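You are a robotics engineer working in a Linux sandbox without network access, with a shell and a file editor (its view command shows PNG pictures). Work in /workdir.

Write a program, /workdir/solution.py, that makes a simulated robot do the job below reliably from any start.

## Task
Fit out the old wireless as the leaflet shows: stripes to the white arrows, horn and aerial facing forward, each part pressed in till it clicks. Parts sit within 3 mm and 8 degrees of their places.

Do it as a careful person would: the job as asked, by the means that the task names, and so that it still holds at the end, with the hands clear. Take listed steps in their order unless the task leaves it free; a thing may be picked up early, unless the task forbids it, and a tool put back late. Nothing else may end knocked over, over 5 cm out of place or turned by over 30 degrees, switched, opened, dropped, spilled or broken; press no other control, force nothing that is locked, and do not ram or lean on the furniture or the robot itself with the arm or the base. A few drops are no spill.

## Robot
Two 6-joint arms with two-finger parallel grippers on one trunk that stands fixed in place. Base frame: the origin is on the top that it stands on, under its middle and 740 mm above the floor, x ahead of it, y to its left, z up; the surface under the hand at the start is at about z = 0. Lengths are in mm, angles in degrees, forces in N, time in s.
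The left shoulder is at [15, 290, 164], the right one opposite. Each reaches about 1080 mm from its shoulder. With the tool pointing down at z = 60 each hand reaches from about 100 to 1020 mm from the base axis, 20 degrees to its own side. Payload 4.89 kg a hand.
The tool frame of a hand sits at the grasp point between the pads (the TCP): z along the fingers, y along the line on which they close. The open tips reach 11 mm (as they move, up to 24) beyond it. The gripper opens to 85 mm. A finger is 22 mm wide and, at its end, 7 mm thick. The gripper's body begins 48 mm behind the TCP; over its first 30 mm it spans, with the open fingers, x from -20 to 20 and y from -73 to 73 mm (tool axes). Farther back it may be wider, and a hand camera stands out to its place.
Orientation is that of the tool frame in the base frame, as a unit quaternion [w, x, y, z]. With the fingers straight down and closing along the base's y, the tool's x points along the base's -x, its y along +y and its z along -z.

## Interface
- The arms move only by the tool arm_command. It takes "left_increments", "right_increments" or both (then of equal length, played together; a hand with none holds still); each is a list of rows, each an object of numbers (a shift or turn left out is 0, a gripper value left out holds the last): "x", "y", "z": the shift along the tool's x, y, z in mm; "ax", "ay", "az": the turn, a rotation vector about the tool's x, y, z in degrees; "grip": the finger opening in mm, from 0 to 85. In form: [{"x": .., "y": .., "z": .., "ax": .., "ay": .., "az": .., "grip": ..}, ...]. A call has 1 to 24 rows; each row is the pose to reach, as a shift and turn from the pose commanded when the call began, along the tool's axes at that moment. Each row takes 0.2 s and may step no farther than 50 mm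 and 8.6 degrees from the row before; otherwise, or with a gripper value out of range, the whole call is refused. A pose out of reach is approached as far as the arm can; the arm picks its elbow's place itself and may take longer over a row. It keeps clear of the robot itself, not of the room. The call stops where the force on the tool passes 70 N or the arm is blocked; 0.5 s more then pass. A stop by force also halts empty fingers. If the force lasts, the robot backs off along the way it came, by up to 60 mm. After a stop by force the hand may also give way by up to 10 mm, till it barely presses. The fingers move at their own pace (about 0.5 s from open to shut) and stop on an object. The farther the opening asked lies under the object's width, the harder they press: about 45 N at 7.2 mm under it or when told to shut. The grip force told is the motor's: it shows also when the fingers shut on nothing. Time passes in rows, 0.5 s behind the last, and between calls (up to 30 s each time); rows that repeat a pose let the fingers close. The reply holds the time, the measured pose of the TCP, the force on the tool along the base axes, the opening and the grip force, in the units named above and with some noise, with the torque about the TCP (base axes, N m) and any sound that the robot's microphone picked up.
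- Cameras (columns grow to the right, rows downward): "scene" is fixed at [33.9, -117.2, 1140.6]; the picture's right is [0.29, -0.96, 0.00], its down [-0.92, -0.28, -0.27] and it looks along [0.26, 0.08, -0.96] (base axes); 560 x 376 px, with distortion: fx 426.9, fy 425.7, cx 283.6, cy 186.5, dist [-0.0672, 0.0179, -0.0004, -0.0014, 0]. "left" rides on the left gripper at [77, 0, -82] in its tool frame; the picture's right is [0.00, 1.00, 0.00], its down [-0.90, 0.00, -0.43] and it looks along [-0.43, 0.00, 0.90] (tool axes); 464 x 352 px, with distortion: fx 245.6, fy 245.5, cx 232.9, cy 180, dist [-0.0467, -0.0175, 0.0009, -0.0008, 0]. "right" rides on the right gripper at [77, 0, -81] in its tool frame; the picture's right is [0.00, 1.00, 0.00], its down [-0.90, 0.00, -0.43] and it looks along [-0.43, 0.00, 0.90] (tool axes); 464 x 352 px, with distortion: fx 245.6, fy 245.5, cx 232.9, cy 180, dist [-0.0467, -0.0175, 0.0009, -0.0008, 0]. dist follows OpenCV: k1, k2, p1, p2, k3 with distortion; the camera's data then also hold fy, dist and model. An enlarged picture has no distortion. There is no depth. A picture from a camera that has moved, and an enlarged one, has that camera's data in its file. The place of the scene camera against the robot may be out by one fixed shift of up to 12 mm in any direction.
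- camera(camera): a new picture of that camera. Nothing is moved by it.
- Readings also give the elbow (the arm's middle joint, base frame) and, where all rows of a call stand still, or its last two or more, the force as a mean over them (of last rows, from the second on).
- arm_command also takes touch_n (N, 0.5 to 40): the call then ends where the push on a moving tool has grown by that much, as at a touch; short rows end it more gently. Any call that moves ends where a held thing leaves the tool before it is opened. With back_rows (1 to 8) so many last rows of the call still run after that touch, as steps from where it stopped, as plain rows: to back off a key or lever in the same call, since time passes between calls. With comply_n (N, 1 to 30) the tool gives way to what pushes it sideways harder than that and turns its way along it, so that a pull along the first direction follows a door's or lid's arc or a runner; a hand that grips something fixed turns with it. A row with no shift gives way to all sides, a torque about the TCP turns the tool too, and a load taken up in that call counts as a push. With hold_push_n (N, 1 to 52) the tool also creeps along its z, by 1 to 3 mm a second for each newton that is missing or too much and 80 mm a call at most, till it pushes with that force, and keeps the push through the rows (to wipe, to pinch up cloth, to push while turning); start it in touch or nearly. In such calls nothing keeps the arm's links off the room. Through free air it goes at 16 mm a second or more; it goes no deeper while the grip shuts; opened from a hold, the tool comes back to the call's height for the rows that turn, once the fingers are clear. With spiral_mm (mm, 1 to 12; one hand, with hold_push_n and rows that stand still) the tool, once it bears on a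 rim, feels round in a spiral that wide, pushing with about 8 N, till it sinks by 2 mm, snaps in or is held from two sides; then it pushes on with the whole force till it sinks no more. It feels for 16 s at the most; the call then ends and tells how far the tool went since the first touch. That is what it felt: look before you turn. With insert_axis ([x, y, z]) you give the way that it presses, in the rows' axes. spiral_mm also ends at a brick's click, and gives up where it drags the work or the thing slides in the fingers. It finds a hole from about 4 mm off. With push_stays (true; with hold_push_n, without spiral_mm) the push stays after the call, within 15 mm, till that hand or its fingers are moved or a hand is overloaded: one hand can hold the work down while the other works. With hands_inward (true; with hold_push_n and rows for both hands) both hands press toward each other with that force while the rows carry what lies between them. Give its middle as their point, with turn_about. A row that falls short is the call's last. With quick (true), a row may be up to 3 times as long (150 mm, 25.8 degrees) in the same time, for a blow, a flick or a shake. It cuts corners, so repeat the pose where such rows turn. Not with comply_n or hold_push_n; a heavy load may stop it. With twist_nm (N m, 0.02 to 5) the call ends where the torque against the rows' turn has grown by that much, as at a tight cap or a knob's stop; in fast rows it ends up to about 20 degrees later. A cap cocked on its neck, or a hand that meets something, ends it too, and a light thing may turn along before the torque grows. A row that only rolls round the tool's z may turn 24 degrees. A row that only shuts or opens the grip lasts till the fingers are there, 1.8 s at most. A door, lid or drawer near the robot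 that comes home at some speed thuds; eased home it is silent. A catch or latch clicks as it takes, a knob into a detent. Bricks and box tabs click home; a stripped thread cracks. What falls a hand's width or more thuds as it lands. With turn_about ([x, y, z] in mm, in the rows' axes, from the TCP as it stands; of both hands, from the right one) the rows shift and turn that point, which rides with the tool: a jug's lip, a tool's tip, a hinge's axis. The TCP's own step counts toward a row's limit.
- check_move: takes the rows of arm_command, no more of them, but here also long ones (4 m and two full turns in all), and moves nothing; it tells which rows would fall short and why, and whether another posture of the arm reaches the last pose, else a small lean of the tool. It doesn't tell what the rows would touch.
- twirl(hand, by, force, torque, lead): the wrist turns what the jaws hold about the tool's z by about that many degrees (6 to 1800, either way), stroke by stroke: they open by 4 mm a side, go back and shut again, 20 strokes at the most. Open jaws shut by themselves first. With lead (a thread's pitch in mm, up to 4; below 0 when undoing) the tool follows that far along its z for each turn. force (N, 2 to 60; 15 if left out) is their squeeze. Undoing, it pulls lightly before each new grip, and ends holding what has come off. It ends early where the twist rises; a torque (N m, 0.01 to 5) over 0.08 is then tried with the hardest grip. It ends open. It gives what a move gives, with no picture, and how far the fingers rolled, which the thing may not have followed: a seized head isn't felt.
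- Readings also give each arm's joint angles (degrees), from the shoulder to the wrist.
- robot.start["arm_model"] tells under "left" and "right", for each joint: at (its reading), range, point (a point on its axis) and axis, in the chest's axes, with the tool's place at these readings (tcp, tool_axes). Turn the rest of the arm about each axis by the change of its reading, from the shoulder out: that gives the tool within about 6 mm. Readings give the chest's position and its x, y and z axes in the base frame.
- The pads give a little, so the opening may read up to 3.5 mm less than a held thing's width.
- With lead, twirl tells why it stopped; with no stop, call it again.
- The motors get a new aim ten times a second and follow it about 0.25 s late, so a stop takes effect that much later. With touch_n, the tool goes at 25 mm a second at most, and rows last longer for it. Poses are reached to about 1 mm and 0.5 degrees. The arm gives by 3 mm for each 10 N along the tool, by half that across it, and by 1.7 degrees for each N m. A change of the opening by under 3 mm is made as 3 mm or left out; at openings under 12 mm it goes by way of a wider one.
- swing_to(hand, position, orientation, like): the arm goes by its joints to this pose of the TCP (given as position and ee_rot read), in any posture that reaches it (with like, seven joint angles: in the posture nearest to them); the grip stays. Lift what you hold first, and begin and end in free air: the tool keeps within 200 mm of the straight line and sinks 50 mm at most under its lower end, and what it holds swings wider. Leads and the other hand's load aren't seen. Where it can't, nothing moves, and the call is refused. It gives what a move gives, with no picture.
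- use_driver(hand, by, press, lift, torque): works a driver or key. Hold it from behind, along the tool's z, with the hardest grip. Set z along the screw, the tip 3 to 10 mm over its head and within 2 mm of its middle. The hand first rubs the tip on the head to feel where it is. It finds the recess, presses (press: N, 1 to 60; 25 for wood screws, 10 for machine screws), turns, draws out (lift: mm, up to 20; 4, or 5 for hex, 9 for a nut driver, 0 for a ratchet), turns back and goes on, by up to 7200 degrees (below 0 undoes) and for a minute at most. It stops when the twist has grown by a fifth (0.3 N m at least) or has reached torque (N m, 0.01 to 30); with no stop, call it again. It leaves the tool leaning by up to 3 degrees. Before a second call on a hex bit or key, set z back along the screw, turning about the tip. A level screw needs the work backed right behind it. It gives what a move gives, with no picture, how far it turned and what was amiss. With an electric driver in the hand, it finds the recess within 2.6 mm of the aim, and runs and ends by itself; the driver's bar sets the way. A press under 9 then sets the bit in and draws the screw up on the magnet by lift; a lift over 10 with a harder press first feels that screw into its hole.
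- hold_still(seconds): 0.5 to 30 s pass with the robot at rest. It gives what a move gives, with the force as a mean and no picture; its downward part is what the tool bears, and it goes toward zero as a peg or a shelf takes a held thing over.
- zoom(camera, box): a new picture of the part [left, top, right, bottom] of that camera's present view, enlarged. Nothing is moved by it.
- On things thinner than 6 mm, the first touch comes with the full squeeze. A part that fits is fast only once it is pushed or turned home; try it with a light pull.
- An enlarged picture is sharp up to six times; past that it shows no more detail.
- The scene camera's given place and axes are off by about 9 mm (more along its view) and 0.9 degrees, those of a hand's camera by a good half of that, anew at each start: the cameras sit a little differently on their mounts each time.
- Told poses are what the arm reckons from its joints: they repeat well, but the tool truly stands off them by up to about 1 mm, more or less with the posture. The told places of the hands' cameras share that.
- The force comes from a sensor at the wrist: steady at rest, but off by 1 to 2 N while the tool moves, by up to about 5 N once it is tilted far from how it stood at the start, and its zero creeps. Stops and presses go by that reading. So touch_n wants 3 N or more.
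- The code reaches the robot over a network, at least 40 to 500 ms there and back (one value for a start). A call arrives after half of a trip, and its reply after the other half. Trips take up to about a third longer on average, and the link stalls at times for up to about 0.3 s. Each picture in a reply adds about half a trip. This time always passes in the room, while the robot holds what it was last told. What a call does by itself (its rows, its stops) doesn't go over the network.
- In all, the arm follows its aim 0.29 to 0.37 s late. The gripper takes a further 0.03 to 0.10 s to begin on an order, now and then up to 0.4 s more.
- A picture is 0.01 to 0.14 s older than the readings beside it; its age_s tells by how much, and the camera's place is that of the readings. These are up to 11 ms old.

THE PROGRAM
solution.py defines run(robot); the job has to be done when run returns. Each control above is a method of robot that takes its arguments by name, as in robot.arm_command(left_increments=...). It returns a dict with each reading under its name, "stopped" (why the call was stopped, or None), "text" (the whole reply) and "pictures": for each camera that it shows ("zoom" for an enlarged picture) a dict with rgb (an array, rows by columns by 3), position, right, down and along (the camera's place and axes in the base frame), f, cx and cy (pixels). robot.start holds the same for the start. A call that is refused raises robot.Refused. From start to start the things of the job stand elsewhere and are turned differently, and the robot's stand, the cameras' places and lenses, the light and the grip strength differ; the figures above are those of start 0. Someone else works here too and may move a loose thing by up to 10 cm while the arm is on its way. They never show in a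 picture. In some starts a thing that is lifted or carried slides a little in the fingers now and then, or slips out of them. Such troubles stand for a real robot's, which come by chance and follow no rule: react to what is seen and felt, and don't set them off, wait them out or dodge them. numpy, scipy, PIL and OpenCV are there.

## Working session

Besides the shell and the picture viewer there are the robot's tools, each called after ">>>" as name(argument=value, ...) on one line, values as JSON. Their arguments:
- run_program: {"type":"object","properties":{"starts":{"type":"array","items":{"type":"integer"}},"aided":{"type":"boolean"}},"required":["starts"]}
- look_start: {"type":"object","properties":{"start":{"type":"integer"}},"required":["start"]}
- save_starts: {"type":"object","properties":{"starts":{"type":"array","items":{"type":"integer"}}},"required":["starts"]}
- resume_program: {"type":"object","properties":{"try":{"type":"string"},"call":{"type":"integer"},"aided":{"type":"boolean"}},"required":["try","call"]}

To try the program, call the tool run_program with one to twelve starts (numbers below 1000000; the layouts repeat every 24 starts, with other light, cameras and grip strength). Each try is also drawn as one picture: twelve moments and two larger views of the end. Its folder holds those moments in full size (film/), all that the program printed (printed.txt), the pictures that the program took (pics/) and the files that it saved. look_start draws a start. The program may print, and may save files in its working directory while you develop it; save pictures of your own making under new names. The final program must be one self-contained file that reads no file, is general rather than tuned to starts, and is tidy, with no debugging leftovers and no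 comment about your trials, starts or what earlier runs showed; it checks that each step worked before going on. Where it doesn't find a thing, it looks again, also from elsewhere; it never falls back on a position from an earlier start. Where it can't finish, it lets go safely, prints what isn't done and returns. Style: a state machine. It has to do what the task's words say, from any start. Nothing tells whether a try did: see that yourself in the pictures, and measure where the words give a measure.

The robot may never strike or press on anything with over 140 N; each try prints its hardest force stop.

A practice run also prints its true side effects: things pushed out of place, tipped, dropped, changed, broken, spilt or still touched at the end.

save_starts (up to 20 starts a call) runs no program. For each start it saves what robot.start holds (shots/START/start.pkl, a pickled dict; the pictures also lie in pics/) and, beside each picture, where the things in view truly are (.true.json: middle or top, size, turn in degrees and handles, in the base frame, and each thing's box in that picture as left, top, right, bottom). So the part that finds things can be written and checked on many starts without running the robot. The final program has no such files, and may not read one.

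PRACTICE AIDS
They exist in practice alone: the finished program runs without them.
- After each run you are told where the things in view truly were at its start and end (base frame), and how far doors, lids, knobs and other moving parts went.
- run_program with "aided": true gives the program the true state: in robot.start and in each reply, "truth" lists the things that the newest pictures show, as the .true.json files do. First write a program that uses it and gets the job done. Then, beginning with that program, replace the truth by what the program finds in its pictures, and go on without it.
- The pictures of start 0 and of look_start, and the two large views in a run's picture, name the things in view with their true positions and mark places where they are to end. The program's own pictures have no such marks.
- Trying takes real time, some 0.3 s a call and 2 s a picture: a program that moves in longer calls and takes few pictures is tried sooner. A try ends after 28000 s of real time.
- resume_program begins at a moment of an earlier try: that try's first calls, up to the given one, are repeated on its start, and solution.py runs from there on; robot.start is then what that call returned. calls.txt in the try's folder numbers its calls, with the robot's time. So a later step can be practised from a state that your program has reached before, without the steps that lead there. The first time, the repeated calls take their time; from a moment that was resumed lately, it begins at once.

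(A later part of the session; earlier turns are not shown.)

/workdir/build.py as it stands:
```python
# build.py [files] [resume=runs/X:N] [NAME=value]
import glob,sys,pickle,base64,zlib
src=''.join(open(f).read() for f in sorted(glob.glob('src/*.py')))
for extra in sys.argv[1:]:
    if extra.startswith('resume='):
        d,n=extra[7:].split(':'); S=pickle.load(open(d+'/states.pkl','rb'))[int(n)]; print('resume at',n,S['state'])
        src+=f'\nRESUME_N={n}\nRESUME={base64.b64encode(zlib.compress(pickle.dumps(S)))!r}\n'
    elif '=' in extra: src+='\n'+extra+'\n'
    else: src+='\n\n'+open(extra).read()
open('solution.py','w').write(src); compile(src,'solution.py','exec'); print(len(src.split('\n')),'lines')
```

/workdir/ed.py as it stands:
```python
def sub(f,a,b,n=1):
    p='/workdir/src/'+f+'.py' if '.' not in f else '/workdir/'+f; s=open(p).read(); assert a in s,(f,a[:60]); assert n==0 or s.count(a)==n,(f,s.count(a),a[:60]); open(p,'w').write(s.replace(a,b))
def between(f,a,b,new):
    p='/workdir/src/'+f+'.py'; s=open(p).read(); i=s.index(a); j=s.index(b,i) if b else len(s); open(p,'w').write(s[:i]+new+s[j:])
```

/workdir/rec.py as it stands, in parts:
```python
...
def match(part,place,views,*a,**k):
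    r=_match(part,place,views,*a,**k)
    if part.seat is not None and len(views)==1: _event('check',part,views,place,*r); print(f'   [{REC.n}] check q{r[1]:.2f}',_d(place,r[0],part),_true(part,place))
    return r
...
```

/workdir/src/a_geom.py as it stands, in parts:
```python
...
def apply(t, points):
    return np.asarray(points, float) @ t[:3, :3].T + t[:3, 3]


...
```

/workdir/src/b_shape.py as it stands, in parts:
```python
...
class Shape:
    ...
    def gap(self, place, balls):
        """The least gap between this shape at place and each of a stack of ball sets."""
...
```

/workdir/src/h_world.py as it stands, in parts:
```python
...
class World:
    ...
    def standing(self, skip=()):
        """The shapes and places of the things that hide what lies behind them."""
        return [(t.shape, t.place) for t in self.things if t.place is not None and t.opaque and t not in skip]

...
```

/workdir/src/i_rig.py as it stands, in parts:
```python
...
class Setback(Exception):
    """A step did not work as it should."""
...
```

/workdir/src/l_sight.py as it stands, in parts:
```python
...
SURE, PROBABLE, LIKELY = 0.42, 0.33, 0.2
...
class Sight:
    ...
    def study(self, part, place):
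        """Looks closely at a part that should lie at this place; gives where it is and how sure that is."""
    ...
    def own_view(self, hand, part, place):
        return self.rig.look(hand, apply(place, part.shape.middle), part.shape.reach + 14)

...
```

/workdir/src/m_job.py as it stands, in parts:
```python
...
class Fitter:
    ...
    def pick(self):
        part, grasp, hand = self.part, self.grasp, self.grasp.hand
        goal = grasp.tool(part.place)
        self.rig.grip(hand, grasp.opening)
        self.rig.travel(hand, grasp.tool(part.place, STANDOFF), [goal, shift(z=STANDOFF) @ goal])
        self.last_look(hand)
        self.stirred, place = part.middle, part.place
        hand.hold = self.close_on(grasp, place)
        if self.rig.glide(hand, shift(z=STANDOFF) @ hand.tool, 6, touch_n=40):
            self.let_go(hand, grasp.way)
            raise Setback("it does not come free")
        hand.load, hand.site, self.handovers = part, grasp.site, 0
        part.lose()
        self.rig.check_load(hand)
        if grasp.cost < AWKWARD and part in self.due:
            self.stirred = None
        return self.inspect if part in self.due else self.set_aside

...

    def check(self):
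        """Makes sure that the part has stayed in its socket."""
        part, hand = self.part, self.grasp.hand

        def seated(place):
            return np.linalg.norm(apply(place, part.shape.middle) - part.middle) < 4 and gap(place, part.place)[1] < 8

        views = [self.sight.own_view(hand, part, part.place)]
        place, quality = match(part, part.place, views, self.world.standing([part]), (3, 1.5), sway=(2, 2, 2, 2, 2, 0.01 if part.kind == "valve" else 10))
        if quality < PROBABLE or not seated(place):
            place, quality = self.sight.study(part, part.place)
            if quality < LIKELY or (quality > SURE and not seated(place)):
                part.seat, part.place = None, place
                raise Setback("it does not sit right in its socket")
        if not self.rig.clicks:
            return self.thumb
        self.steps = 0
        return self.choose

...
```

```bash
cd /workdir && for s in 0 1 11; do echo "== $s"; grep -B12 -A12 "does not sit right" runs/016_start$s/log.txt | cut -c1-150 | uniq; done; echo == 9;  grep -B10 -A14 "did not go into" runs/016_start9/log.txt | cut -c1-150 | uniq
```

```text
== 0
   [142] check q0.11 d[ 1.4 -5.9  0.4] r[-1.2  4.8 -0.1] err[ -7.7  17.5 -88.9] tilt 92/2 yaw 36/81
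   [142] check q0.10 d[ 0.5 -3.7  0.2] r[3.9 3.4 0. ] err[-17.6  12.6 -75.2] tilt 65/2 yaw 145/81
   [142] check q0.16 d[ 0.9  7.4 -1.7] r[-14.6  14.5   0.3] err[-18.3  21.4  21.2] tilt 85/2 yaw 164/81
   [142] check q0.28 d[-8.8 -1.3 13.9] r[ 2.6 -3.   0.1] err[-28.5  50.6  21. ] tilt 93/2 yaw 20/81
   [142] check q0.19 d[-2.5 -3.3  1.4] r[-9.4 -4.  -0.2] err[-41.2  30.9  58.9] tilt 14/2 yaw -42/81
   [142] check q0.15 d[-0.3  1.2 -8.6] r[ 3.9 -1.3  0.1] err[-41.9 -28.2  42.8] tilt 96/2 yaw 102/81
   [142] check q0.25 d[-2.1  4.9 -5.8] r[0.2 7.4 0.1] err[-35.1 -25.2  43. ] tilt 2/2 yaw -78/81
   [142] check q0.15 d[ 3.9 -8.7 -9.4] r[1.9 6.9 0.1] err[-51.6 -27.2  35.9] tilt 12/2 yaw 72/81
   [142] check q0.25 d[ 3.3  1.5 -0.3] r[-1.7 -4.6 -0. ] err[-32.8 -31.5  40.7] tilt 20/2 yaw 67/81
   [142] check q0.12 d[ 2.8  4.9 -6.2] r[  5.9 -10.5  -0.3] err[-35.7 -18.6  38. ] tilt 87/2 yaw 128/81
   [142] check q0.19 d[ 0.2 -2.1  0.8] r[19.1 -4.1 -0.1] err[-24.2 -27.1  47.8] tilt 19/2 yaw 22/81
   [142] study radio valve q0.49 at [286.   3. 108.] err[ 0.7  0.7 -1. ] tilt 2/2 yaw -40/81
radio valve: it does not sit right in its socket
[142 403s] RECOVER 
[143 407s] EXAMINE radio valve
   [148] study radio valve q0.63 at [478. 287.  21.] err[-0.1 -0.7 -0.9] tilt 102/102 yaw -15/59
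   [156] stripe 0.20 views 5 elev -74
[156 446s] PUSH 
[156 446s] PICK left site 0 depth 13 cost 10.0 lean 19 open 48 w 40.3
   [159] last look d[-0.2  0.3 -0.3] r[ 0.7  0.4 -0. ] err[-0.4 -0.6 -0.6] tilt 102/102 yaw 69/59
   [164] track 1v q0.59 s0.00 d[ 0.3 -0.7 -0.2] r[-0.2 -0.3 -0.1] err[-0.  -0.3 -1.3] tilt 102/102 yaw 69/59
[164 474s] SCRUTINISE 
   [170] track 2v q0.63 s0.00 d[0.2 1.  0.1] r[ 0.2  0.  -1.6] err[-0.4 -0.7 -0.5] tilt 98/98 yaw 111/77
   [170] stripe 0.51 views 2 elev 40
[170 484s] LAY_DOWN 
== 1
   [184] check q0.20 d[-5.5  3.8  1.8] r[-3.3  5.1  0.1] err[ 6.5 -4.7 40.6] tilt 88/0 yaw 83/-92
   [184] check q0.23 d[5.6 1.8 4.1] r[  7.9 -13.5   0.1] err[12.  17.7 45.9] tilt 96/0 yaw -102/-92
   [184] check q0.39 d[-2.7  4.8 -5.2] r[-5.4  6.7 -0.2] err[-21.5  -8.9  19.9] tilt 30/0 yaw -66/-92
   [184] check q0.38 d[-8.   1.5 -7.8] r[-1.7  1.2 -0. ] err[-15.1  -9.4  15.3] tilt 17/0 yaw -109/-92
   [184] check q0.16 d[-3.2 -0.1  2.1] r[-2.1 -1.6 -0. ] err[ 0.4  5.5 43.6] tilt 85/0 yaw -56/-92
   [184] check q0.20 d[-1.4 -2.5 -5.3] r[ 1.   0.8 -0. ] err[-41.4 -53.   39.1] tilt 20/0 yaw 61/-92
   [184] check q0.13 d[ 0.4  2.9 -2.4] r[-4.9  1.9  0. ] err[-29.8 -60.3  66.1] tilt 81/0 yaw 8/-92
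   [184] check q0.19 d[-4.  -4.  -0.2] r[-4.  -4.5  0. ] err[-32.3 -64.7  27.8] tilt 7/0 yaw -153/-92
   [184] check q0.07 d[-6.8 -0.9 -1.1] r[ 2.9  1.  -0. ] err[-16.7  -6.3  51.2] tilt 81/0 yaw 84/-92
   [184] check q0.19 d[-1.7  0.2 -5.1] r[ 1.7 -2.3  0. ] err[-31.   -3.7  20.5] tilt 16/0 yaw -117/-92
   [184] check q0.12 d[ 2.5  0.5 -2.8] r[ 8.7 -4.1 -0. ] err[-71.6 -20.8  54.9] tilt 97/0 yaw 52/-92
   [184] study radio valve q0.49 at [392. -17. 107.] err[ 3.1  0.3 -2.3] tilt 9/0 yaw 39/-92
radio valve: it does not sit right in its socket
[184 500s] RECOVER 
[185 508s] EXAMINE radio valve
   [189] study radio valve q0.57 at [429. 239.  62.] err[-0.6 -0.6 -1. ] tilt 0/0 yaw 24/-65
   [193] stripe 1.19 views 4 elev 0
[193 526s] PUSH 
   [198] last look d[-0.6  0.9  1.3] r[ 0.2  0.2 -0. ] err[0.  0.3 0.3] tilt 0/0 yaw -65/-65
radio valve: it had to be pushed clear first
[202 578s] RECOVER 
[203 580s] REVIEW 
   [213] study radio valve q0.54 at [568. 103.  16.] err[ 0.3 -0.6 -0.4] tilt 88/87 yaw -98/-87
   [213] find radio valve [568. 103.  16.]
[213 606s] EXAMINE radio valve
== 11
   [246] check q0.05 d[-0.7 -1.6 -1.2] r[-0.3  2.9  0. ] err[14.1 -6.4 89. ] tilt 10/1 yaw 12/2
   [246] check q0.04 d[ 1.9  1.4 -0.1] r[-3.9 -4.9  0.1] err[ 15.  -11.8  90.8] tilt 13/1 yaw -118/2
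   [246] check q0.14 d[ 2.1 -0.7 -3.8] r[-0.4  3.2  0. ] err[ 29.2 -43.8  59.3] tilt 12/0 yaw -94/3
   [246] check q0.24 d[-6.   0.  -0.7] r[-2.9 -5.9 -0. ] err[ 25.6 -23.6  27.5] tilt 13/0 yaw -162/3
   [246] check q0.28 d[1.3 0.  2.8] r[ 1.1 -6.5 -0. ] err[ 35.1 -29.8  39. ] tilt 7/0 yaw 83/3
   [246] check q0.21 d[ 0.4 -0.4 -0.1] r[-1.8  9.2  0.1] err[  6.  -35.1  45.4] tilt 12/0 yaw -82/3
   [246] check q0.20 d[-2.5  2.  -5.4] r[1.1 2.2 0. ] err[  7.5 -31.1  48.2] tilt 32/0 yaw -17/3
   [246] check q0.26 d[0.1 5.5 1.6] r[-6.4  5.6 -0.2] err[  0.8 -30.1  56.2] tilt 19/0 yaw 157/3
   [246] check q0.06 d[-1.6 -0.6 -1.4] r[ 1.2 -5.7 -0.1] err[53.7 25.3 34.7] tilt 15/0 yaw 103/3
   [246] check q0.01 d[ 0.2 -2.7  0.8] r[2.  0.2 0. ] err[81.7 26.2 53.2] tilt 96/0 yaw -156/3
   [246] check q0.00 d[-0. -0. -0.] r[-0. -0.  0.] err[54.3 83.2 57.3] tilt 70/0 yaw 116/3
   [246] study radio valve q0.44 at [306.  79. 108.] err[-1.4  0.3 -0.6] tilt 1/0 yaw -145/3
radio valve: it does not sit right in its socket
[246 710s] RECOVER 
[247 715s] EXAMINE radio valve
   [252] study radio valve q0.46 at [306.  79. 108.] err[-1.3 -0.  -0.6] tilt 1/0 yaw -145/3
   [254] stripe 1.15 views 3 elev 1
[254 739s] PICK right site 0 depth 10 cost 0.7 lean 8 open 48 w 40.0
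   [257] last look d[ 0.7 -0.8  0.4] r[-0.4 -0.4  0. ] err[-0.5 -0.8 -0.2] tilt 1/0 yaw 4/3
     [261] heard: pop
   [262] track 1v q0.50 s0.00 d[ 0.2 -0.1  0. ] r[ 0.3 -0.3 -0. ] err[-0.5 -0.6 -0.1] tilt 1/1 yaw 4/3
[262 772s] CARRY right site 0 depth 11 cost 0.5 lean 8 open 40 w 34.5
   [264] set True [0.1 0.1 0.1] 0.01
   [268] track 2v q0.55 s0.82 d[-0.1  0.1  0.4] r[ 0.2  0.3 -2.2] err[-0.7 -0.9  0.8] tilt 1/1 yaw 0/2
[268 782s] PRESS 
== 9
   [624] set True [ 1.5  0.4 -0.3] 0.1
   [626] set True [-0.3 -0.3 -0.1] 0.05
   [630] track 2v q0.49  d[0.6 0.4 1.4] r[ 0.1  0.1 -0.3] err[0.5 0.3 0.5] tilt 0/0 yaw 173/-6
[630 1529s] PRESS 
     [632] stop:  touch [[-1.2, 0.4, -1.9]]
   [632] height 20.0 off [1.8 0.5] w 8.1
     [633] the left tool went since the first touch: [-1.5, 0.3, -0.4]
   [633] height 19.5 off [-0.8  0.6] w 8.1
aerial: it did not go into its socket
[633 1552s] RECOVER 
[636 1557s] SCRUTINISE 
   [641] track 2v q0.51  d[1.9 0.1 0.4] r[ 0.2 -1.2  0.5] err[ 0.3  0.8 -0.1] tilt 11/11 yaw 31/-149
[641 1565s] CARRY left site 0 depth 8 cost 1.5 lean 1 open 15 w 8.1
   [644] set True [ 0.   0.2 -0.1] -0.04
   [648] track 2v q0.48  d[-1.3 -0.  -0.1] r[-0.2  0.3 -0.6] err[0.2 0.1 0.2] tilt 1/0 yaw 173/-6
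[648 1577s] PRESS 
     [650] stop:  touch [[-0.9, -0.2, -1.6]]
   [650] height 1.1 off [ 0.2 -0.7] w 8.1
     [651] heard: snap
   [655] check q0.41 d[ 0.4  0.2 -0.1] r[0.1 0.3 0.4] err[0.6 0.5 0.2] tilt 0/0 yaw 174/-6
[655 1593s] FINISH 
```

```bash
cd /workdir && cat > x1.py <<'E'
from ed import *
between('m_job','    def check(self):','        if not self.rig.clicks:\n            return self.thumb','''    def check(self):
        """Makes sure that the part has stayed in its socket."""
        part, others = self.part, self.world.standing([self.part])

        def seated(views):
            place, quality = match(part, part.place, views, others, (3, 1.5), sway=(2, 2, 2, 2, 2, 0.01 if part.kind == "valve" else 5))
            return quality * (np.linalg.norm(apply(place, part.shape.middle) - part.middle) < 4 and gap(place, part.place)[1] < 8)

        if seated([self.sight.own_view(self.grasp.hand, part, part.place)]) < PROBABLE:
            place, quality = self.sight.study(part, part.place)
            if seated(self.sight.close_views) < max(LIKELY, quality - 0.15):
                part.seat, part.place = None, place
                raise Setback("it does not sit right in its socket")
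''')
sub('rec.py',"if part.seat is not None and len(views)==1:","if part.seat is not None and a[1:2]==((3,1.5),) and 'sway' in k:")
E
python x1.py; grep -B14 -A16 "horn: it has slipped" runs/016_start11/log.txt | cut -c1-150 | uniq; grep -B5 -A5 "output valve: the fingers did" runs/016_start11/log.txt | cut -c1-150; echo == 1; grep -B9 -A16 "no room to lay" runs/016_start1/log.txt | cut -c1-150;  grep -B12 -A16 "does not come free" runs/016_start1/log.txt | cut -c1-150
```

```text
     [599] stop:  touch [[-1.2, -1.1, 0.8]]
   [599] height 0.7 off [0.2 0.2] w 25.2
     [601] heard: snap
   [605] check q0.63 d[-0.3  0.3  0.2] r[-0.2 -0.2 -1.1] err[-0.7  0.5  0.6] tilt 0/0 yaw 3/1
[605 1651s] EXAMINE horn
   [611] study horn q0.82 at [237. 381.  49.] err[ 0.6  0.2 -1.8] tilt 96/96 yaw 8/8
[611 1668s] PICK right site 0 depth 10 cost 3.6 lean 36 open 45 w 21.2
   [616] last look d[-0.4  0.1  1. ] r[ 0.5 -0.1  0.1] err[ 0.4 -0.9 -1.8] tilt 96/96 yaw 8/8
   [621] track 1v q0.27  d[-0.2 -0.4 -0.5] r[-0.1 -0.2  0.1] err[ 0.4 -1.  -2.8] tilt 96/96 yaw 8/8
[621 1698s] SCRUTINISE 
     [622] stop:  the held thing left the tool [[-0.3, -2.0, 2.1]]
     [622] heard: thud
horn: it has slipped in the fingers
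[622 1701s] RECOVER 
[623 1703s] SEEK horn
   [634] study horn q0.79 at [280. 369.  51.] err[ 0.2 -0.9 -1.5] tilt 80/79 yaw -35/-35
   [634] find horn [280. 369.  51.]
[634 1736s] EXAMINE horn
   [636] study horn q0.78 at [280. 369.  51.] err[ 0.2 -0.9 -1.3] tilt 80/79 yaw -35/-35
[636 1736s] PICK right site 0 depth 16 cost 4.5 lean 30 open 45 w 18.0
   [640] last look d[-0.  -0.9  0.3] r[ 0.  -0.   0.1] err[ 0.  -1.4 -2.1] tilt 80/79 yaw -35/-35
   [645] track 1v q0.54  d[-0.1 -0.4 -0.6] r[ 0.4 -0.1 -0.2] err[ 0.4 -0.7 -1.7] tilt 80/80 yaw -35/-35
[645 1762s] CARRY right site 0 depth 17 cost 2.1 lean 53 open 37 w 33.5
   [650] set True [ 1.4 -1.2  0. ] -0.04
   [652] set True [-0.  -0.2  0.1] -0.37
   [657] track 2v q0.64  d[ 1.2 -1.5 -0.8] r[ 0.4 -0.1 -3.7] err[ 0.4 -2.7 -0.3] tilt 1/0 yaw -1/0
[657 1786s] PRESS 
     [660] stop:  touch [[-1.0, 0.5, -3.2]]
   [660] height 20.5 off [-0.4 -0.1] w 33.5
[277 806s] EXAMINE output valve
   [283] study output valve q0.83 at [536. 218.  15.] err[ 0.3  0.1 -0.7] tilt 85/86 yaw -175/150
   [293] stripe 0.04 views 5 elev -85
[293 854s] PICK left site 2 depth 17 cost 3.5 lean 2 open 39 w 35.2
   [297] last look d[0.5 0.1 0.3] r[ 0.5 -0.1 -0. ] err[ 0.   0.6 -0.6] tilt 85/86 yaw 150/150
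output valve: the fingers did not get hold of it
[302 902s] RECOVER 
[303 903s] REVIEW 
[310 918s] EXAMINE output valve
   [314] study output valve q0.83 at [536. 218.  16.] err[-0.2  0.3 -0.3] tilt 85/86 yaw 150/150
   [319] stripe 0.00 views 5 elev -75
== 1
[323 893s] EXAMINE output valve
   [328] study output valve q0.76 at [243. 325.  26.] err[-0.6 -0.6 -0.9] tilt 86/86 yaw 154/158
   [332] stripe 1.10 views 4 elev 10
[332 918s] PICK right site 2 depth 16 cost 3.7 lean 4 open 39 w 34.9
   [337] last look d[-0.1  0.5 -0.5] r[ 0.1  0.  -0. ] err[-1.  -0.1 -1.1] tilt 86/86 yaw 162/158
   [342] track 1v q0.63 s0.00 d[ 0.5 -0.2 -0. ] r[ 0.5 -0.4 -0.1] err[-0.9  0.3 -1.6] tilt 86/86 yaw 164/160
[342 951s] HAND_OVER left site 0 depth 10 cost 0.5 lean 7 open 46 w 25.7
   [347] track 2v q0.75 s0.00 d[-36.9   5.3 -31.2] r[-15.8 -96.1   2.2] err[-0.2  0.3 -0.3] tilt 137/139 yaw 167/167
[347 962s] LAY_DOWN 
output valve: there is no room to lay it down
[347 962s] RECOVER 
[348 969s] SCRUTINISE 
   [353] track 2v q0.76 s1.12 d[-0.1 -0.1  0.3] r[ 0.3 -1.7 -0.1] err[-1.1 -0.4 -0.7] tilt 123/124 yaw 69/69
[353 977s] LAY_DOWN 
output valve: it had to be laid down to be taken anew
[360 1005s] RECOVER 
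[361 1006s] EXAMINE output valve
   [367] study output valve q0.79 at [517. 173.  15.] err[ 0.5  0.3 -0.6] tilt 85/85 yaw 103/67
   [375] stripe 0.58 views 5 elev -29
[375 1042s] PICK right site 2 depth 16 cost 3.4 lean 2 open 39 w 38.1
   [380] last look d[ 0.2 -0.3 -0.4] r[ 0.1  0.3 -0. ] err[ 0.1  0.2 -0.9] tilt 85/85 yaw 66/67
   [385] track 1v q0.57 s0.00 d[-0.3 -0.1  0.2] r[-0.2 -0.6  0. ] err[-0.   0.1  0.1] tilt 85/85 yaw 65/68
[385 1076s] HAND_OVER left site 0 depth 5 cost 0.5 lean 8 open 46 w 25.7
   [391] track 2v q0.67 s0.00 d[ 0.1 -0.1 -0.2] r[0.3 1.  0.5] err[-0.3  0.7  0.5] tilt 32/32 yaw -158/-156
   [397] track 1v q0.63 s0.00 d[-0.1 -0.  -0.7] r[0.6 0.2 0.1] err[-1.   0.4  0.2] tilt 32/32 yaw -158/-156
[397 1104s] CARRY left site 0 depth 6 cost 0.5 lean 7 open 40 w 34.3
     [478] stop:  touch [[0.5, 0.8, 0.8]]
   [478] height 12.6 off [-0.2  0.6] w 14.8
   [478] height 12.6 off [-0.2  0.6] w 14.8
     [479] stop:  it sank and bears again, or is held from two sides [[1.0, 0.8, 1.3]]
     [479] the left tool went since the first touch: [-1.1, 0.2, -12.1]
     [479] heard: snap
   [482] check q0.42 d[-0.8 -0.3  1.9] r[-0.4 -0.3 -0.4] err[-0.  -0.5  0. ] tilt 0/0 yaw -93/-92
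[482 1296s] EXAMINE red coil
   [487] study red coil q0.72 at [ 272. -394.   20.] err[-0.3 -1.1  0.3] tilt 90/91 yaw -30/-30
[487 1310s] PICK left site 1 depth 16 cost 5.1 lean 1 open 61 w 20.7
   [493] last look d[-0.6 -0.   0. ] r[ 0.1  0.1 -0.3] err[-0.8 -0.8  0.3] tilt 90/91 yaw -30/-30
     [497] stop:  the held thing left the tool [[0.6, 1.5, -0.2]]
red coil: it does not come free
[499 1348s] RECOVER 
[500 1349s] REVIEW 
[510 1384s] EXAMINE red coil
   [518] study red coil q0.77 at [ 267. -399.   19.] err[-0.5 -1.3 -0.6] tilt 90/91 yaw -23/-23
[518 1409s] PICK left site 1 depth 19 cost 5.5 lean 0 open 61 w 39.6
   [526] last look d[-0.6  0.4  0.2] r[-0.  -0.1  0.3] err[-1.1 -1.2 -0.2] tilt 90/91 yaw -23/-23
   [531] track 1v q0.66  d[ 0.2 -0.1 -0.1] r[ 0.1 -0.1  0.6] err[-0.4 -1.1 -0.5] tilt 90/91 yaw -23/-23
[531 1446s] HAND_OVER right site 0 depth 10 cost 1.0 lean 23 open 26 w 45.6
   [537] track 2v q0.70  d[0.4 0.7 0.1] r[-1.   0.1 -0.1] err[ 0.4 -1.4  0.7] tilt 50/51 yaw -69/-69
   [543] track 1v q0.39  d[ 0.4 -0.7 -0.3] r[-0.7 -0.3 -0.3] err[-1.  -1.7  1.3] tilt 50/51 yaw -70/-70
[543 1477s] CARRY right site 0 depth 10 cost 1.0 lean 22 open 20 w 15.1
   [547] set True [-0.3  0.4 -0.1] -0.0
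   [549] set True [-0.1  0.1  0.2] -0.01
   [554] track 2v q0.66  d[-0.1  1.1 -1.5] r[ 2.3 -0.   1.1] err[-0.4 -0.5  1.5] tilt 2/1 yaw -91/-93
[554 1500s] PRESS 
     [556] stop:  touch [[-2.8, -0.6, -0.4]]
```

```bash
cd /workdir && export OMP_NUM_THREADS=1 OPENBLAS_NUM_THREADS=1 && cat > x1.py <<'E'
from ed import *
sub('m_job','"it does not come free"','"it did not come up with the hand"')
E
python x1.py; cat t41.py | head -30; timeout 500 python -u t41.py 7 2>&1 | tail -25 | cut -c1-200
```

```text
from t27 import *
import t27
g=Rig.travel.__globals__; old=Rig.travel; oroute=World.route
def parts_of(W,hand,q):
    upper,fore,wrist=hand.arm.link_balls(q); ends=place_balls(hand.arm.tools(q),hand.end_balls()); others=hand.other.balls(); own=np.concatenate([upper,np.broadcast_to(hand.arm.column,(len(upper),4,4))],1)
    A=np.concatenate([upper,fore,wrist,ends],1)
    return {k:v.round().tolist() for k,v in dict(ends=W.room(ends),links=W.room(np.concatenate([fore,wrist],1))-6,sh=5*W.room(upper[:, :4] + (0, 0, 0, SHOULDER_BULGE)),floor=(wrist[...,2]-wrist[...,3]).min(1)-LINK_FLOOR,mast=ball_gap(A,MAST[None])-6,other=ball_gap(A,others[None])-6,own=ball_gap(np.concatenate([wrist[:,2:],ends],1),own)-6,fore=ball_gap(ends,fore)+4).items()}
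def route(s,hand,goal):
    r=oroute(s,hand,goal)
    if r is None:
        q=np.array([hand.q,goal]); sys.stdout.write(f"NO {hand.name} {q.round().tolist()} other {hand.other.q.round()} {hand.arm.tools(q)[:,:3,3].round().tolist()} {parts_of(s,hand,q)}\n"); route.n+=1
        if route.n==6:
            for up in (20,50,80,110,150,190):
                qq,ok=hand.arm.joints(shift(z=up)@hand.tool); sys.stdout.write(f"{up} {ok} {qq.round()} {parts_of(s,hand,qq)}\n")
            sys.stdout.write(str(parts_of(s,hand,np.linspace(qq[0],goal,9)))); os._exit(0)
    return r
route.n=0; World.route=route
sys.stdout.write(smoke(int(sys.argv[1])))
NO right [[56.0, 32.0, 77.0, 112.0, 68.0, -81.0], [-30.0, 16.0, 117.0, 65.0, 62.0, 11.0]] other [ 60. -15.  50.  35.  90. 120.] [[274.0, 291.0, 185.0], [398.0, -327.0, 134.0]] {'ends': [30.0, 18.0], '
== 7 sim 848 calls 303 cpu 99   
radio valve@63/12 
radio valve@117/19 push !radio valve: it had to be pushed clear first 
radio valve@170/25 push !radio valve: it had to be pushed clear first              
horn@722/89 hand_over 
aerial@798/97 !The wireless is fitted out.
```

```bash
cd /workdir && python build.py rec.py
```

```text
2564 lines
```

>>> run_program(starts=[0,1,3,5,6,7,8,10], aided=true)

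```text
start 0: the program ran to its end; ended at 1932 s after 819 calls; force stops 0; side effects: none; picture: runs/017_start0/film.png
truly, at the start (base frame, mm): wireless set middle [353.0, 71.0, 47.0], turned 81.0 degrees; radio valve middle [478.0, 288.0, 22.0], turned 59.0 degrees; radio valve middle [388.0, 437.0, 27.0], turned -26.0 degrees; radio valve middle [232.0, 433.0, 27.0], turned 101.0 degrees; output valve middle [302.0, 401.0, 27.0], turned -39.0 degrees; plug-in coil middle [395.0, -142.0, 20.0], turned 22.0 degrees; plug-in coil middle [330.0, -325.0, 55.0], turned -90.0 degrees; plug-in coil middle [330.0, -175.0, 58.0], turned -90.0 degrees; small knob middle [290.0, -236.0, 23.0], turned -3.0 degrees; large tuning knob middle [181.0, -324.0, 20.0], turned 120.0 degrees; small knob middle [218.0, -160.0, 23.0], turned -106.0 degrees; loudspeaker horn middle [345.0, 306.0, 34.0], turned -89.0 degrees; frame aerial middle [430.0, -250.0, 110.0], turned -70.0 degrees; blue t-shirt middle [602.0, 96.0, 32.0], its own corners (two of the hem, then the upper outer ends) [[681.0, 100.0, 1.0], [609.0, 92.0, 1.0], [553.0, 194.0, 1.0], [657.0, 19.0, 1.0]], the middle of its top edge [518.0, 118.0, 5.0], 20% lying open; leaflet middle [596.0, -266.0, 133.0], turned -88.0 degrees; coil board middle [330.0, -250.0, 18.0], turned -90.0 degrees
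truly, at the end (base frame, mm): wireless set middle [352.0, 70.0, 47.0], turned 81.0 degrees; radio valve middle [291.0, 54.0, 109.0], turned 82.0 degrees; radio valve middle [299.0, 105.0, 109.0], turned 81.0 degrees; radio valve middle [283.0, 2.0, 109.0], turned 80.0 degrees; output valve middle [307.0, 156.0, 109.0], turned 81.0 degrees; plug-in coil middle [338.0, -19.0, 97.0], turned -99.0 degrees; plug-in coil middle [352.0, 70.0, 101.0], turned -99.0 degrees; plug-in coil middle [366.0, 159.0, 105.0], turned -99.0 degrees; small knob middle [394.0, -38.0, 83.0], turned 81.0 degrees; large tuning knob middle [409.0, 61.0, 83.0], turned 81.0 degrees; small knob middle [425.0, 160.0, 83.0], turned 80.0 degrees; loudspeaker horn middle [261.0, -55.0, 159.0], turned 81.0 degrees; frame aerial middle [316.0, 215.0, 168.0], turned 82.0 degrees
MB 442 cpu 268 sim 1932.0 calls 819 setbacks [0, 0, 9, 0, 0, 0, 1, 0, 0, 0, 0, 0] fitted 12

start 1: the program ran to its end; ended at 1241 s after 548 calls; force stops 0; side effects: none; picture: runs/017_start1/film.png
truly, at the start (base frame, mm): wireless set middle [329.0, -40.0, 47.0], turned -92.0 degrees; radio valve middle [430.0, 240.0, 63.0], turned -65.0 degrees; output valve middle [244.0, 326.0, 27.0], turned 158.0 degrees; plug-in coil middle [251.0, -370.0, 20.0], turned -25.0 degrees; plug-in coil middle [317.0, -431.0, 55.0], turned -93.0 degrees; plug-in coil middle [323.0, -281.0, 58.0], turned -93.0 degrees; small knob middle [234.0, -277.0, 23.0], turned -123.0 degrees; large tuning knob middle [181.0, -354.0, 23.0], turned 96.0 degrees; small knob middle [409.0, -274.0, 23.0], turned 162.0 degrees; loudspeaker horn middle [180.0, 234.0, 50.0], turned -153.0 degrees; frame aerial middle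 [420.0, -361.0, 110.0], turned -73.0 degrees; blue t-shirt middle [602.0, -5.0, 32.0], its own corners (two of the hem, then the upper outer ends) [[681.0, 0.0, 1.0], [609.0, -9.0, 1.0], [553.0, 94.0, 1.0], [657.0, -81.0, 1.0]], the middle of its top edge [518.0, 18.0, 5.0], 20% lying open; leaflet middle [596.0, -367.0, 133.0], turned -91.0 degrees; coil board middle [320.0, -356.0, 18.0], turned -93.0 degrees
truly, at the end (base frame, mm): wireless set middle [329.0, -40.0, 47.0], turned -93.0 degrees; radio valve middle [387.0, -69.0, 109.0], turned -91.0 degrees; radio valve middle [391.0, 36.0, 109.0], turned -93.0 degrees; radio valve middle [388.0, -17.0, 109.0], turned -92.0 degrees; output valve middle [384.0, -121.0, 109.0], turned -93.0 degrees; plug-in coil middle [333.0, 50.0, 97.0], turned 87.0 degrees; plug-in coil middle [329.0, -40.0, 101.0], turned -93.0 degrees; plug-in coil middle [325.0, -130.0, 105.0], turned -92.0 degrees; small knob middle [267.0, -138.0, 83.0], turned -92.0 degrees; large tuning knob middle [271.0, -38.0, 83.0], turned -92.0 degrees; small knob middle [276.0, 62.0, 83.0], turned -92.0 degrees; loudspeaker horn middle [405.0, 94.0, 159.0], turned -92.0 degrees; frame aerial middle [381.0, -181.0, 168.0], turned -93.0 degrees
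MB 426 cpu 166 sim 1241.1 calls 548 setbacks [0, 0, 0, 0, 0, 0, 0, 0, 0, 0, 0, 0] fitted 12

start 3: the program ran to its end; ended at 2250 s after 1012 calls; force stops 0; side effects: none; picture: runs/017_start3/film.png
truly, at the start (base frame, mm): wireless set middle [297.0, 58.0, 47.0], turned 10.0 degrees; radio valve middle [419.0, 253.0, 23.0], turned 144.0 degrees; radio valve middle [332.0, 317.0, 28.0], turned -10.0 degrees; radio valve middle [445.0, 416.0, 63.0], turned -82.0 degrees; output valve middle [260.0, 461.0, 27.0], turned -146.0 degrees; plug-in coil middle [288.0, -215.0, 20.0], turned 170.0 degrees; plug-in coil middle [315.0, -332.0, 55.0], turned -99.0 degrees; plug-in coil middle [338.0, -184.0, 58.0], turned -99.0 degrees; small knob middle [208.0, -215.0, 23.0], turned 175.0 degrees; large tuning knob middle [267.0, -319.0, 23.0], turned 88.0 degrees; small knob middle [433.0, -147.0, 18.0], turned 6.0 degrees; loudspeaker horn middle [198.0, 329.0, 51.0], turned -146.0 degrees; frame aerial middle [425.0, -273.0, 110.0], turned -79.0 degrees; leaflet middle [600.0, -265.0, 133.0], turned -90.0 degrees; blue t-shirt middle [602.0, 96.0, 32.0], its own corners (two of the hem, then the upper outer ends) [[681.0, 100.0, 1.0], [609.0, 92.0, 1.0], [553.0, 194.0, 1.0], [657.0, 19.0, 1.0]], the middle of its top edge [518.0, 118.0, 5.0], 20% lying open; coil board middle [326.0, -258.0, 18.0], turned -99.0 degrees
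truly, at the end (base frame, mm): wireless set middle [297.0, 58.0, 47.0], turned 10.0 degrees; radio valve middle [261.0, 111.0, 109.0], turned 10.0 degrees; radio valve middle [313.0, 120.0, 109.0], turned 11.0 degrees; radio valve middle [210.0, 101.0, 109.0], turned 10.0 degrees; output valve middle [364.0, 129.0, 109.0], turned 11.0 degrees; plug-in coil middle [209.0, 42.0, 97.0], turned 10.0 degrees; plug-in coil middle [297.0, 58.0, 101.0], turned 10.0 degrees; plug-in coil middle [386.0, 74.0, 105.0], turned 11.0 degrees; small knob middle [209.0, -17.0, 83.0], turned 11.0 degrees; large tuning knob middle [308.0, 1.0, 83.0], turned 11.0 degrees; small knob middle [433.0, -147.0, 18.0], turned 6.0 degrees; loudspeaker horn middle [198.0, 329.0, 51.0], turned -146.0 degrees; frame aerial middle [425.0, -273.0, 110.0], turned -79.0 degrees
MB 471 cpu 328 sim 2249.7 calls 1012 setbacks [0, 0, 5, 0, 2, 0, 0, 0, 0, 12, 0, 0] fitted 9

start 5: the program ran to its end; ended at 1363 s after 637 calls; force stops 0; side effects: none; picture: runs/017_start5/film.png
truly, at the start (base frame, mm): wireless set middle [293.0, -42.0, 47.0], turned 90.0 degrees; radio valve middle [319.0, 270.0, 60.0], turned 8.0 degrees; radio valve middle [355.0, 363.0, 27.0], turned 128.0 degrees; radio valve middle [254.0, 339.0, 27.0], turned 152.0 degrees; output valve middle [325.0, 199.0, 27.0], turned -149.0 degrees; plug-in coil middle [279.0, -270.0, 20.0], turned 77.0 degrees; plug-in coil middle [325.0, -427.0, 55.0], turned -93.0 degrees; plug-in coil middle [332.0, -277.0, 58.0], turned -93.0 degrees; small knob middle [430.0, -253.0, 23.0], turned -109.0 degrees; large tuning knob middle [275.0, -432.0, 23.0], turned 8.0 degrees; small knob middle [265.0, -364.0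, 23.0], turned -83.0 degrees; loudspeaker horn middle [182.0, 234.0, 46.0], turned -177.0 degrees; frame aerial middle [428.0, -357.0, 110.0], turned -73.0 degrees; blue t-shirt middle [602.0, -4.0, 32.0], its own corners (two of the hem, then the upper outer ends) [[681.0, 0.0, 1.0], [609.0, -8.0, 1.0], [553.0, 94.0, 1.0], [657.0, -81.0, 1.0]], the middle of its top edge [518.0, 18.0, 5.0], 20% lying open; leaflet middle [600.0, -365.0, 133.0], turned -90.0 degrees; coil board middle [328.0, -352.0, 18.0], turned -93.0 degrees
truly, at the end (base frame, mm): wireless set middle [293.0, -42.0, 47.0], turned 90.0 degrees; radio valve middle [235.0, -16.0, 109.0], turned 90.0 degrees; radio valve middle [235.0, -120.0, 109.0], turned 89.0 degrees; radio valve middle [235.0, -68.0, 109.0], turned 89.0 degrees; output valve middle [235.0, 36.0, 109.0], turned 89.0 degrees; plug-in coil middle [293.0, -132.0, 97.0], turned -90.0 degrees; plug-in coil middle [293.0, -42.0, 101.0], turned -89.0 degrees; plug-in coil middle [293.0, 48.0, 105.0], turned 90.0 degrees; small knob middle [351.0, -142.0, 83.0], turned 90.0 degrees; large tuning knob middle [351.0, -42.0, 83.0], turned 89.0 degrees; small knob middle [351.0, 58.0, 83.0], turned 89.0 degrees; loudspeaker horn middle [222.0, -180.0, 159.0], turned 90.0 degrees; frame aerial middle [235.0, 96.0, 168.0], turned -90.0 degrees
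MB 385 cpu 184 sim 1362.7 calls 637 setbacks [0, 0, 0, 0, 0, 0, 0, 0, 0, 0, 0, 0] fitted 12

start 6: the program ran to its end; ended at 1421 s after 635 calls; force stops 0; side effects: none; picture: runs/017_start6/film.png
truly, at the start (base frame, mm): wireless set middle [262.0, 64.0, 47.0], turned -28.0 degrees; radio valve middle [545.0, 244.0, 16.0], turned -11.0 degrees; radio valve middle [273.0, 427.0, 27.0], turned -14.0 degrees; radio valve middle [450.0, 464.0, 27.0], turned 64.0 degrees; output valve middle [313.0, 430.0, 27.0], turned 165.0 degrees; plug-in coil middle [254.0, -298.0, 20.0], turned 150.0 degrees; plug-in coil middle [332.0, -323.0, 55.0], turned -91.0 degrees; plug-in coil middle [334.0, -173.0, 58.0], turned -91.0 degrees; large tuning knob middle [197.0, -370.0, 20.0], turned 115.0 degrees; small knob middle [273.0, -173.0, 23.0], turned -13.0 degrees; loudspeaker horn middle [246.0, 357.0, 51.0], turned -134.0 degrees; frame aerial middle [433.0, -250.0, 110.0], turned -71.0 degrees; blue t-shirt middle [602.0, 96.0, 32.0], its own corners (two of the hem, then the upper outer ends) [[681.0, 100.0, 1.0], [609.0, 92.0, 1.0], [554.0, 193.0, 1.0], [657.0, 19.0, 1.0]], the middle of its top edge [518.0, 118.0, 5.0], 20% lying open; leaflet middle [597.0, -252.0, 133.0], turned -91.0 degrees
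truly, at the end (base frame, mm): wireless set middle [262.0, 64.0, 47.0], turned -28.0 degrees; radio valve middle [220.0, 152.0, 109.0], turned -28.0 degrees; radio valve middle [312.0, 103.0, 109.0], turned -28.0 degrees; radio valve middle [266.0, 128.0, 109.0], turned -27.0 degrees; output valve middle [358.0, 79.0, 109.0], turned -27.0 degrees; plug-in coil middle [182.0, 106.0, 97.0], turned 152.0 degrees; plug-in coil middle [262.0, 64.0, 101.0], turned -29.0 degrees; plug-in coil middle [342.0, 22.0, 105.0], turned -29.0 degrees; small knob middle [324.0, -34.0, 83.0], turned -30.0 degrees; large tuning knob middle [235.0, 13.0, 83.0], turned -27.0 degrees; small knob middle [146.0, 59.0, 83.0], turned -28.0 degrees; loudspeaker horn middle [172.0, 190.0, 159.0], turned -25.0 degrees; frame aerial middle [411.0, 51.0, 168.0], turned -28.0 degrees
MB 388 cpu 235 sim 1421.2 calls 635 setbacks [0, 0, 1, 0, 0, 0, 0, 0, 0, 0, 0, 0] fitted 12

start 7: the program ran to its end; ended at 851 s after 313 calls; force stops 0; side effects: tsf valve3 is still touched; picture: runs/017_start7/film.png
truly, at the start (base frame, mm): wireless set middle [266.0, 54.0, 47.0], turned -176.0 degrees; radio valve middle [513.0, 352.0, 16.0], turned -1.0 degrees; radio valve middle [217.0, 418.0, 27.0], turned 124.0 degrees; radio valve middle [436.0, 404.0, 63.0], turned -81.0 degrees; output valve middle [175.0, 332.0, 21.0], turned -95.0 degrees; plug-in coil middle [449.0, -168.0, 20.0], turned 10.0 degrees; plug-in coil middle [330.0, -325.0, 55.0], turned -90.0 degrees; plug-in coil middle [330.0, -175.0, 58.0], turned -90.0 degrees; small knob middle [200.0, -182.0, 23.0], turned -171.0 degrees; large tuning knob middle [180.0, -331.0, 19.0], turned 107.0 degrees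; small knob middle [321.0, -95.0, 11.0], turned -38.0 degrees; loudspeaker horn middle [253.0, 310.0, 101.0], turned -131.0 degrees; frame aerial middle [430.0, -250.0, 110.0], turned -70.0 degrees; blue t-shirt middle [602.0, 96.0, 32.0], its own corners (two of the hem, then the upper outer ends) [[681.0, 100.0, 1.0], [609.0, 92.0, 1.0], [553.0, 194.0, 1.0], [657.0, 19.0, 1.0]], the middle of its top edge [518.0, 118.0, 5.0], 20% lying open; leaflet middle [604.0, -250.0, 133.0], turned -89.0 degrees
truly, at the end (base frame, mm): wireless set middle [266.0, 54.0, 47.0], turned -176.0 degrees; radio valve middle [297.0, -2.0, 109.0], turned -176.0 degrees; radio valve middle [244.0, -5.0, 109.0], turned -174.0 degrees; radio valve middle [348.0, 2.0, 109.0], turned -176.0 degrees; output valve middle [176.0, 332.0, 76.0], turned -95.0 degrees; plug-in coil middle [449.0, -168.0, 20.0], turned 10.0 degrees; plug-in coil middle [330.0, -325.0, 55.0], turned -90.0 degrees; plug-in coil middle [330.0, -175.0, 58.0], turned -90.0 degrees; small knob middle [200.0, -182.0, 23.0], turned -171.0 degrees; large tuning knob middle [180.0, -331.0, 19.0], turned 107.0 degrees; small knob middle [321.0, -95.0, 11.0], turned -38.0 degrees; loudspeaker horn middle [253.0, 310.0, 101.0], turned -131.0 degrees; frame aerial middle [430.0, -250.0, 110.0], turned -70.0 degrees; valve board middle [335.0, 366.0, 18.0], turned -91.0 degrees; checked napkin middle [548.0, 485.0, 25.0], its own corners [[570.0, 482.0, 12.0], [569.0, 369.0, 4.0], [550.0, 597.0, 32.0], [583.0, 545.0, 0.0]], 19% lying open; stave board middle [65.0, 445.0, -302.0], turned -90.0 degrees
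MB 421 cpu 202 sim 851.3 calls 313 setbacks [0, 0, 0, 11, 0, 0, 0, 0, 0, 0, 0, 0] fitted 3

start 8: the program ran to its end; ended at 1509 s after 654 calls; force stops 0; side effects: none; picture: runs/017_start8/film.png
truly, at the start (base frame, mm): wireless set middle [266.0, -10.0, 47.0], turned -7.0 degrees; radio valve middle [616.0, 188.0, 16.0], turned -5.0 degrees; radio valve middle [399.0, 346.0, 28.0], turned -119.0 degrees; radio valve middle [284.0, 309.0, 27.0], turned -21.0 degrees; output valve middle [441.0, 240.0, 41.0], turned 79.0 degrees; plug-in coil middle [330.0, -350.0, 51.0], turned -90.0 degrees; plug-in coil middle [330.0, -425.0, 55.0], turned -90.0 degrees; plug-in coil middle [330.0, -275.0, 58.0], turned -90.0 degrees; small knob middle [242.0, -250.0, 23.0], turned 48.0 degrees; large tuning knob middle [195.0, -421.0, 23.0], turned -163.0 degrees; small knob middle [211.0, -345.0, 23.0], turned 77.0 degrees; loudspeaker horn middle [169.0, 281.0, 41.0], turned 135.0 degrees; frame aerial middle [430.0, -350.0, 110.0], turned -70.0 degrees; leaflet middle [600.0, -365.0, 133.0], turned -90.0 degrees; blue t-shirt middle [602.0, -4.0, 32.0], its own corners (two of the hem, then the upper outer ends) [[681.0, 0.0, 1.0], [609.0, -8.0, 1.0], [553.0, 94.0, 1.0], [657.0, -81.0, 1.0]], the middle of its top edge [518.0, 18.0, 5.0], 20% lying open; coil board middle [330.0, -350.0, 18.0], turned -90.0 degrees
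truly, at the end (base frame, mm): wireless set middle [266.0, -10.0, 47.0], turned -7.0 degrees; radio valve middle [299.0, 45.0, 109.0], turned -9.0 degrees; radio valve middle [195.0, 57.0, 109.0], turned -7.0 degrees; radio valve middle [247.0, 51.0, 109.0], turned -7.0 degrees; output valve middle [350.0, 39.0, 109.0], turned -6.0 degrees; plug-in coil middle [177.0, 1.0, 97.0], turned 174.0 degrees; plug-in coil middle [266.0, -10.0, 101.0], turned -8.0 degrees; plug-in coil middle [356.0, -20.0, 105.0], turned -8.0 degrees; small knob middle [359.0, -79.0, 83.0], turned -5.0 degrees; large tuning knob middle [259.0, -67.0, 83.0], turned -6.0 degrees; small knob middle [160.0, -56.0, 83.0], turned -6.0 degrees; loudspeaker horn middle [137.0, 76.0, 159.0], turned -5.0 degrees; frame aerial middle [410.0, 32.0, 168.0], turned 174.0 degrees
MB 426 cpu 206 sim 1509.3 calls 654 setbacks [1, 0, 0, 0, 0, 0, 0, 0, 0, 0, 0, 0] fitted 12

start 10: the program ran to its end; ended at 1976 s after 830 calls; force stops 0; side effects: none; picture: runs/017_start10/film.png
truly, at the start (base frame, mm): wireless set middle [324.0, 60.0, 47.0], turned -93.0 degrees; radio valve middle [397.0, 312.0, 28.0], turned -29.0 degrees; radio valve middle [388.0, 457.0, 28.0], turned 147.0 degrees; radio valve middle [296.0, 245.0, 16.0], turned 87.0 degrees; output valve middle [534.0, 283.0, 16.0], turned 137.0 degrees; plug-in coil middle [330.0, -250.0, 51.0], turned -90.0 degrees; plug-in coil middle [330.0, -325.0, 55.0], turned -90.0 degrees; plug-in coil middle [330.0, -175.0, 58.0], turned -90.0 degrees; small knob middle [217.0, -164.0, 23.0], turned 63.0 degrees; large tuning knob middle [262.0, -374.0, 20.0], turned -11.0 degrees; small knob middle [277.0, -262.0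, 23.0], turned -51.0 degrees; loudspeaker horn middle [258.0, 448.0, 51.0], turned 169.0 degrees; frame aerial middle [430.0, -250.0, 110.0], turned -70.0 degrees; leaflet middle [598.0, -223.0, 133.0], turned -91.0 degrees; coil board middle [330.0, -250.0, 18.0], turned -90.0 degrees; blue t-shirt middle [602.0, 96.0, 32.0], its own corners (two of the hem, then the upper outer ends) [[681.0, 100.0, 1.0], [609.0, 92.0, 1.0], [553.0, 194.0, 1.0], [657.0, 19.0, 1.0]], the middle of its top edge [518.0, 118.0, 5.0], 20% lying open
truly, at the end (base frame, mm): wireless set middle [324.0, 60.0, 47.0], turned -93.0 degrees; radio valve middle [383.0, 83.0, 109.0], turned -93.0 degrees; radio valve middle [386.0, 135.0, 109.0], turned -93.0 degrees; radio valve middle [381.0, 31.0, 109.0], turned -93.0 degrees; output valve middle [378.0, -21.0, 109.0], turned -91.0 degrees; plug-in coil middle [328.0, 150.0, 97.0], turned 87.0 degrees; plug-in coil middle [324.0, 60.0, 101.0], turned 88.0 degrees; plug-in coil middle [319.0, -30.0, 105.0], turned 86.0 degrees; small knob middle [261.0, -37.0, 83.0], turned -91.0 degrees; large tuning knob middle [266.0, 63.0, 83.0], turned -93.0 degrees; small knob middle [271.0, 163.0, 83.0], turned -93.0 degrees; loudspeaker horn middle [401.0, 194.0, 159.0], turned -93.0 degrees; frame aerial middle [375.0, -81.0, 168.0], turned -92.0 degrees
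MB 426 cpu 219 sim 1975.4 calls 830 setbacks [0, 0, 2, 0, 0, 0, 4, 1, 0, 0, 0, 0] fitted 12
```

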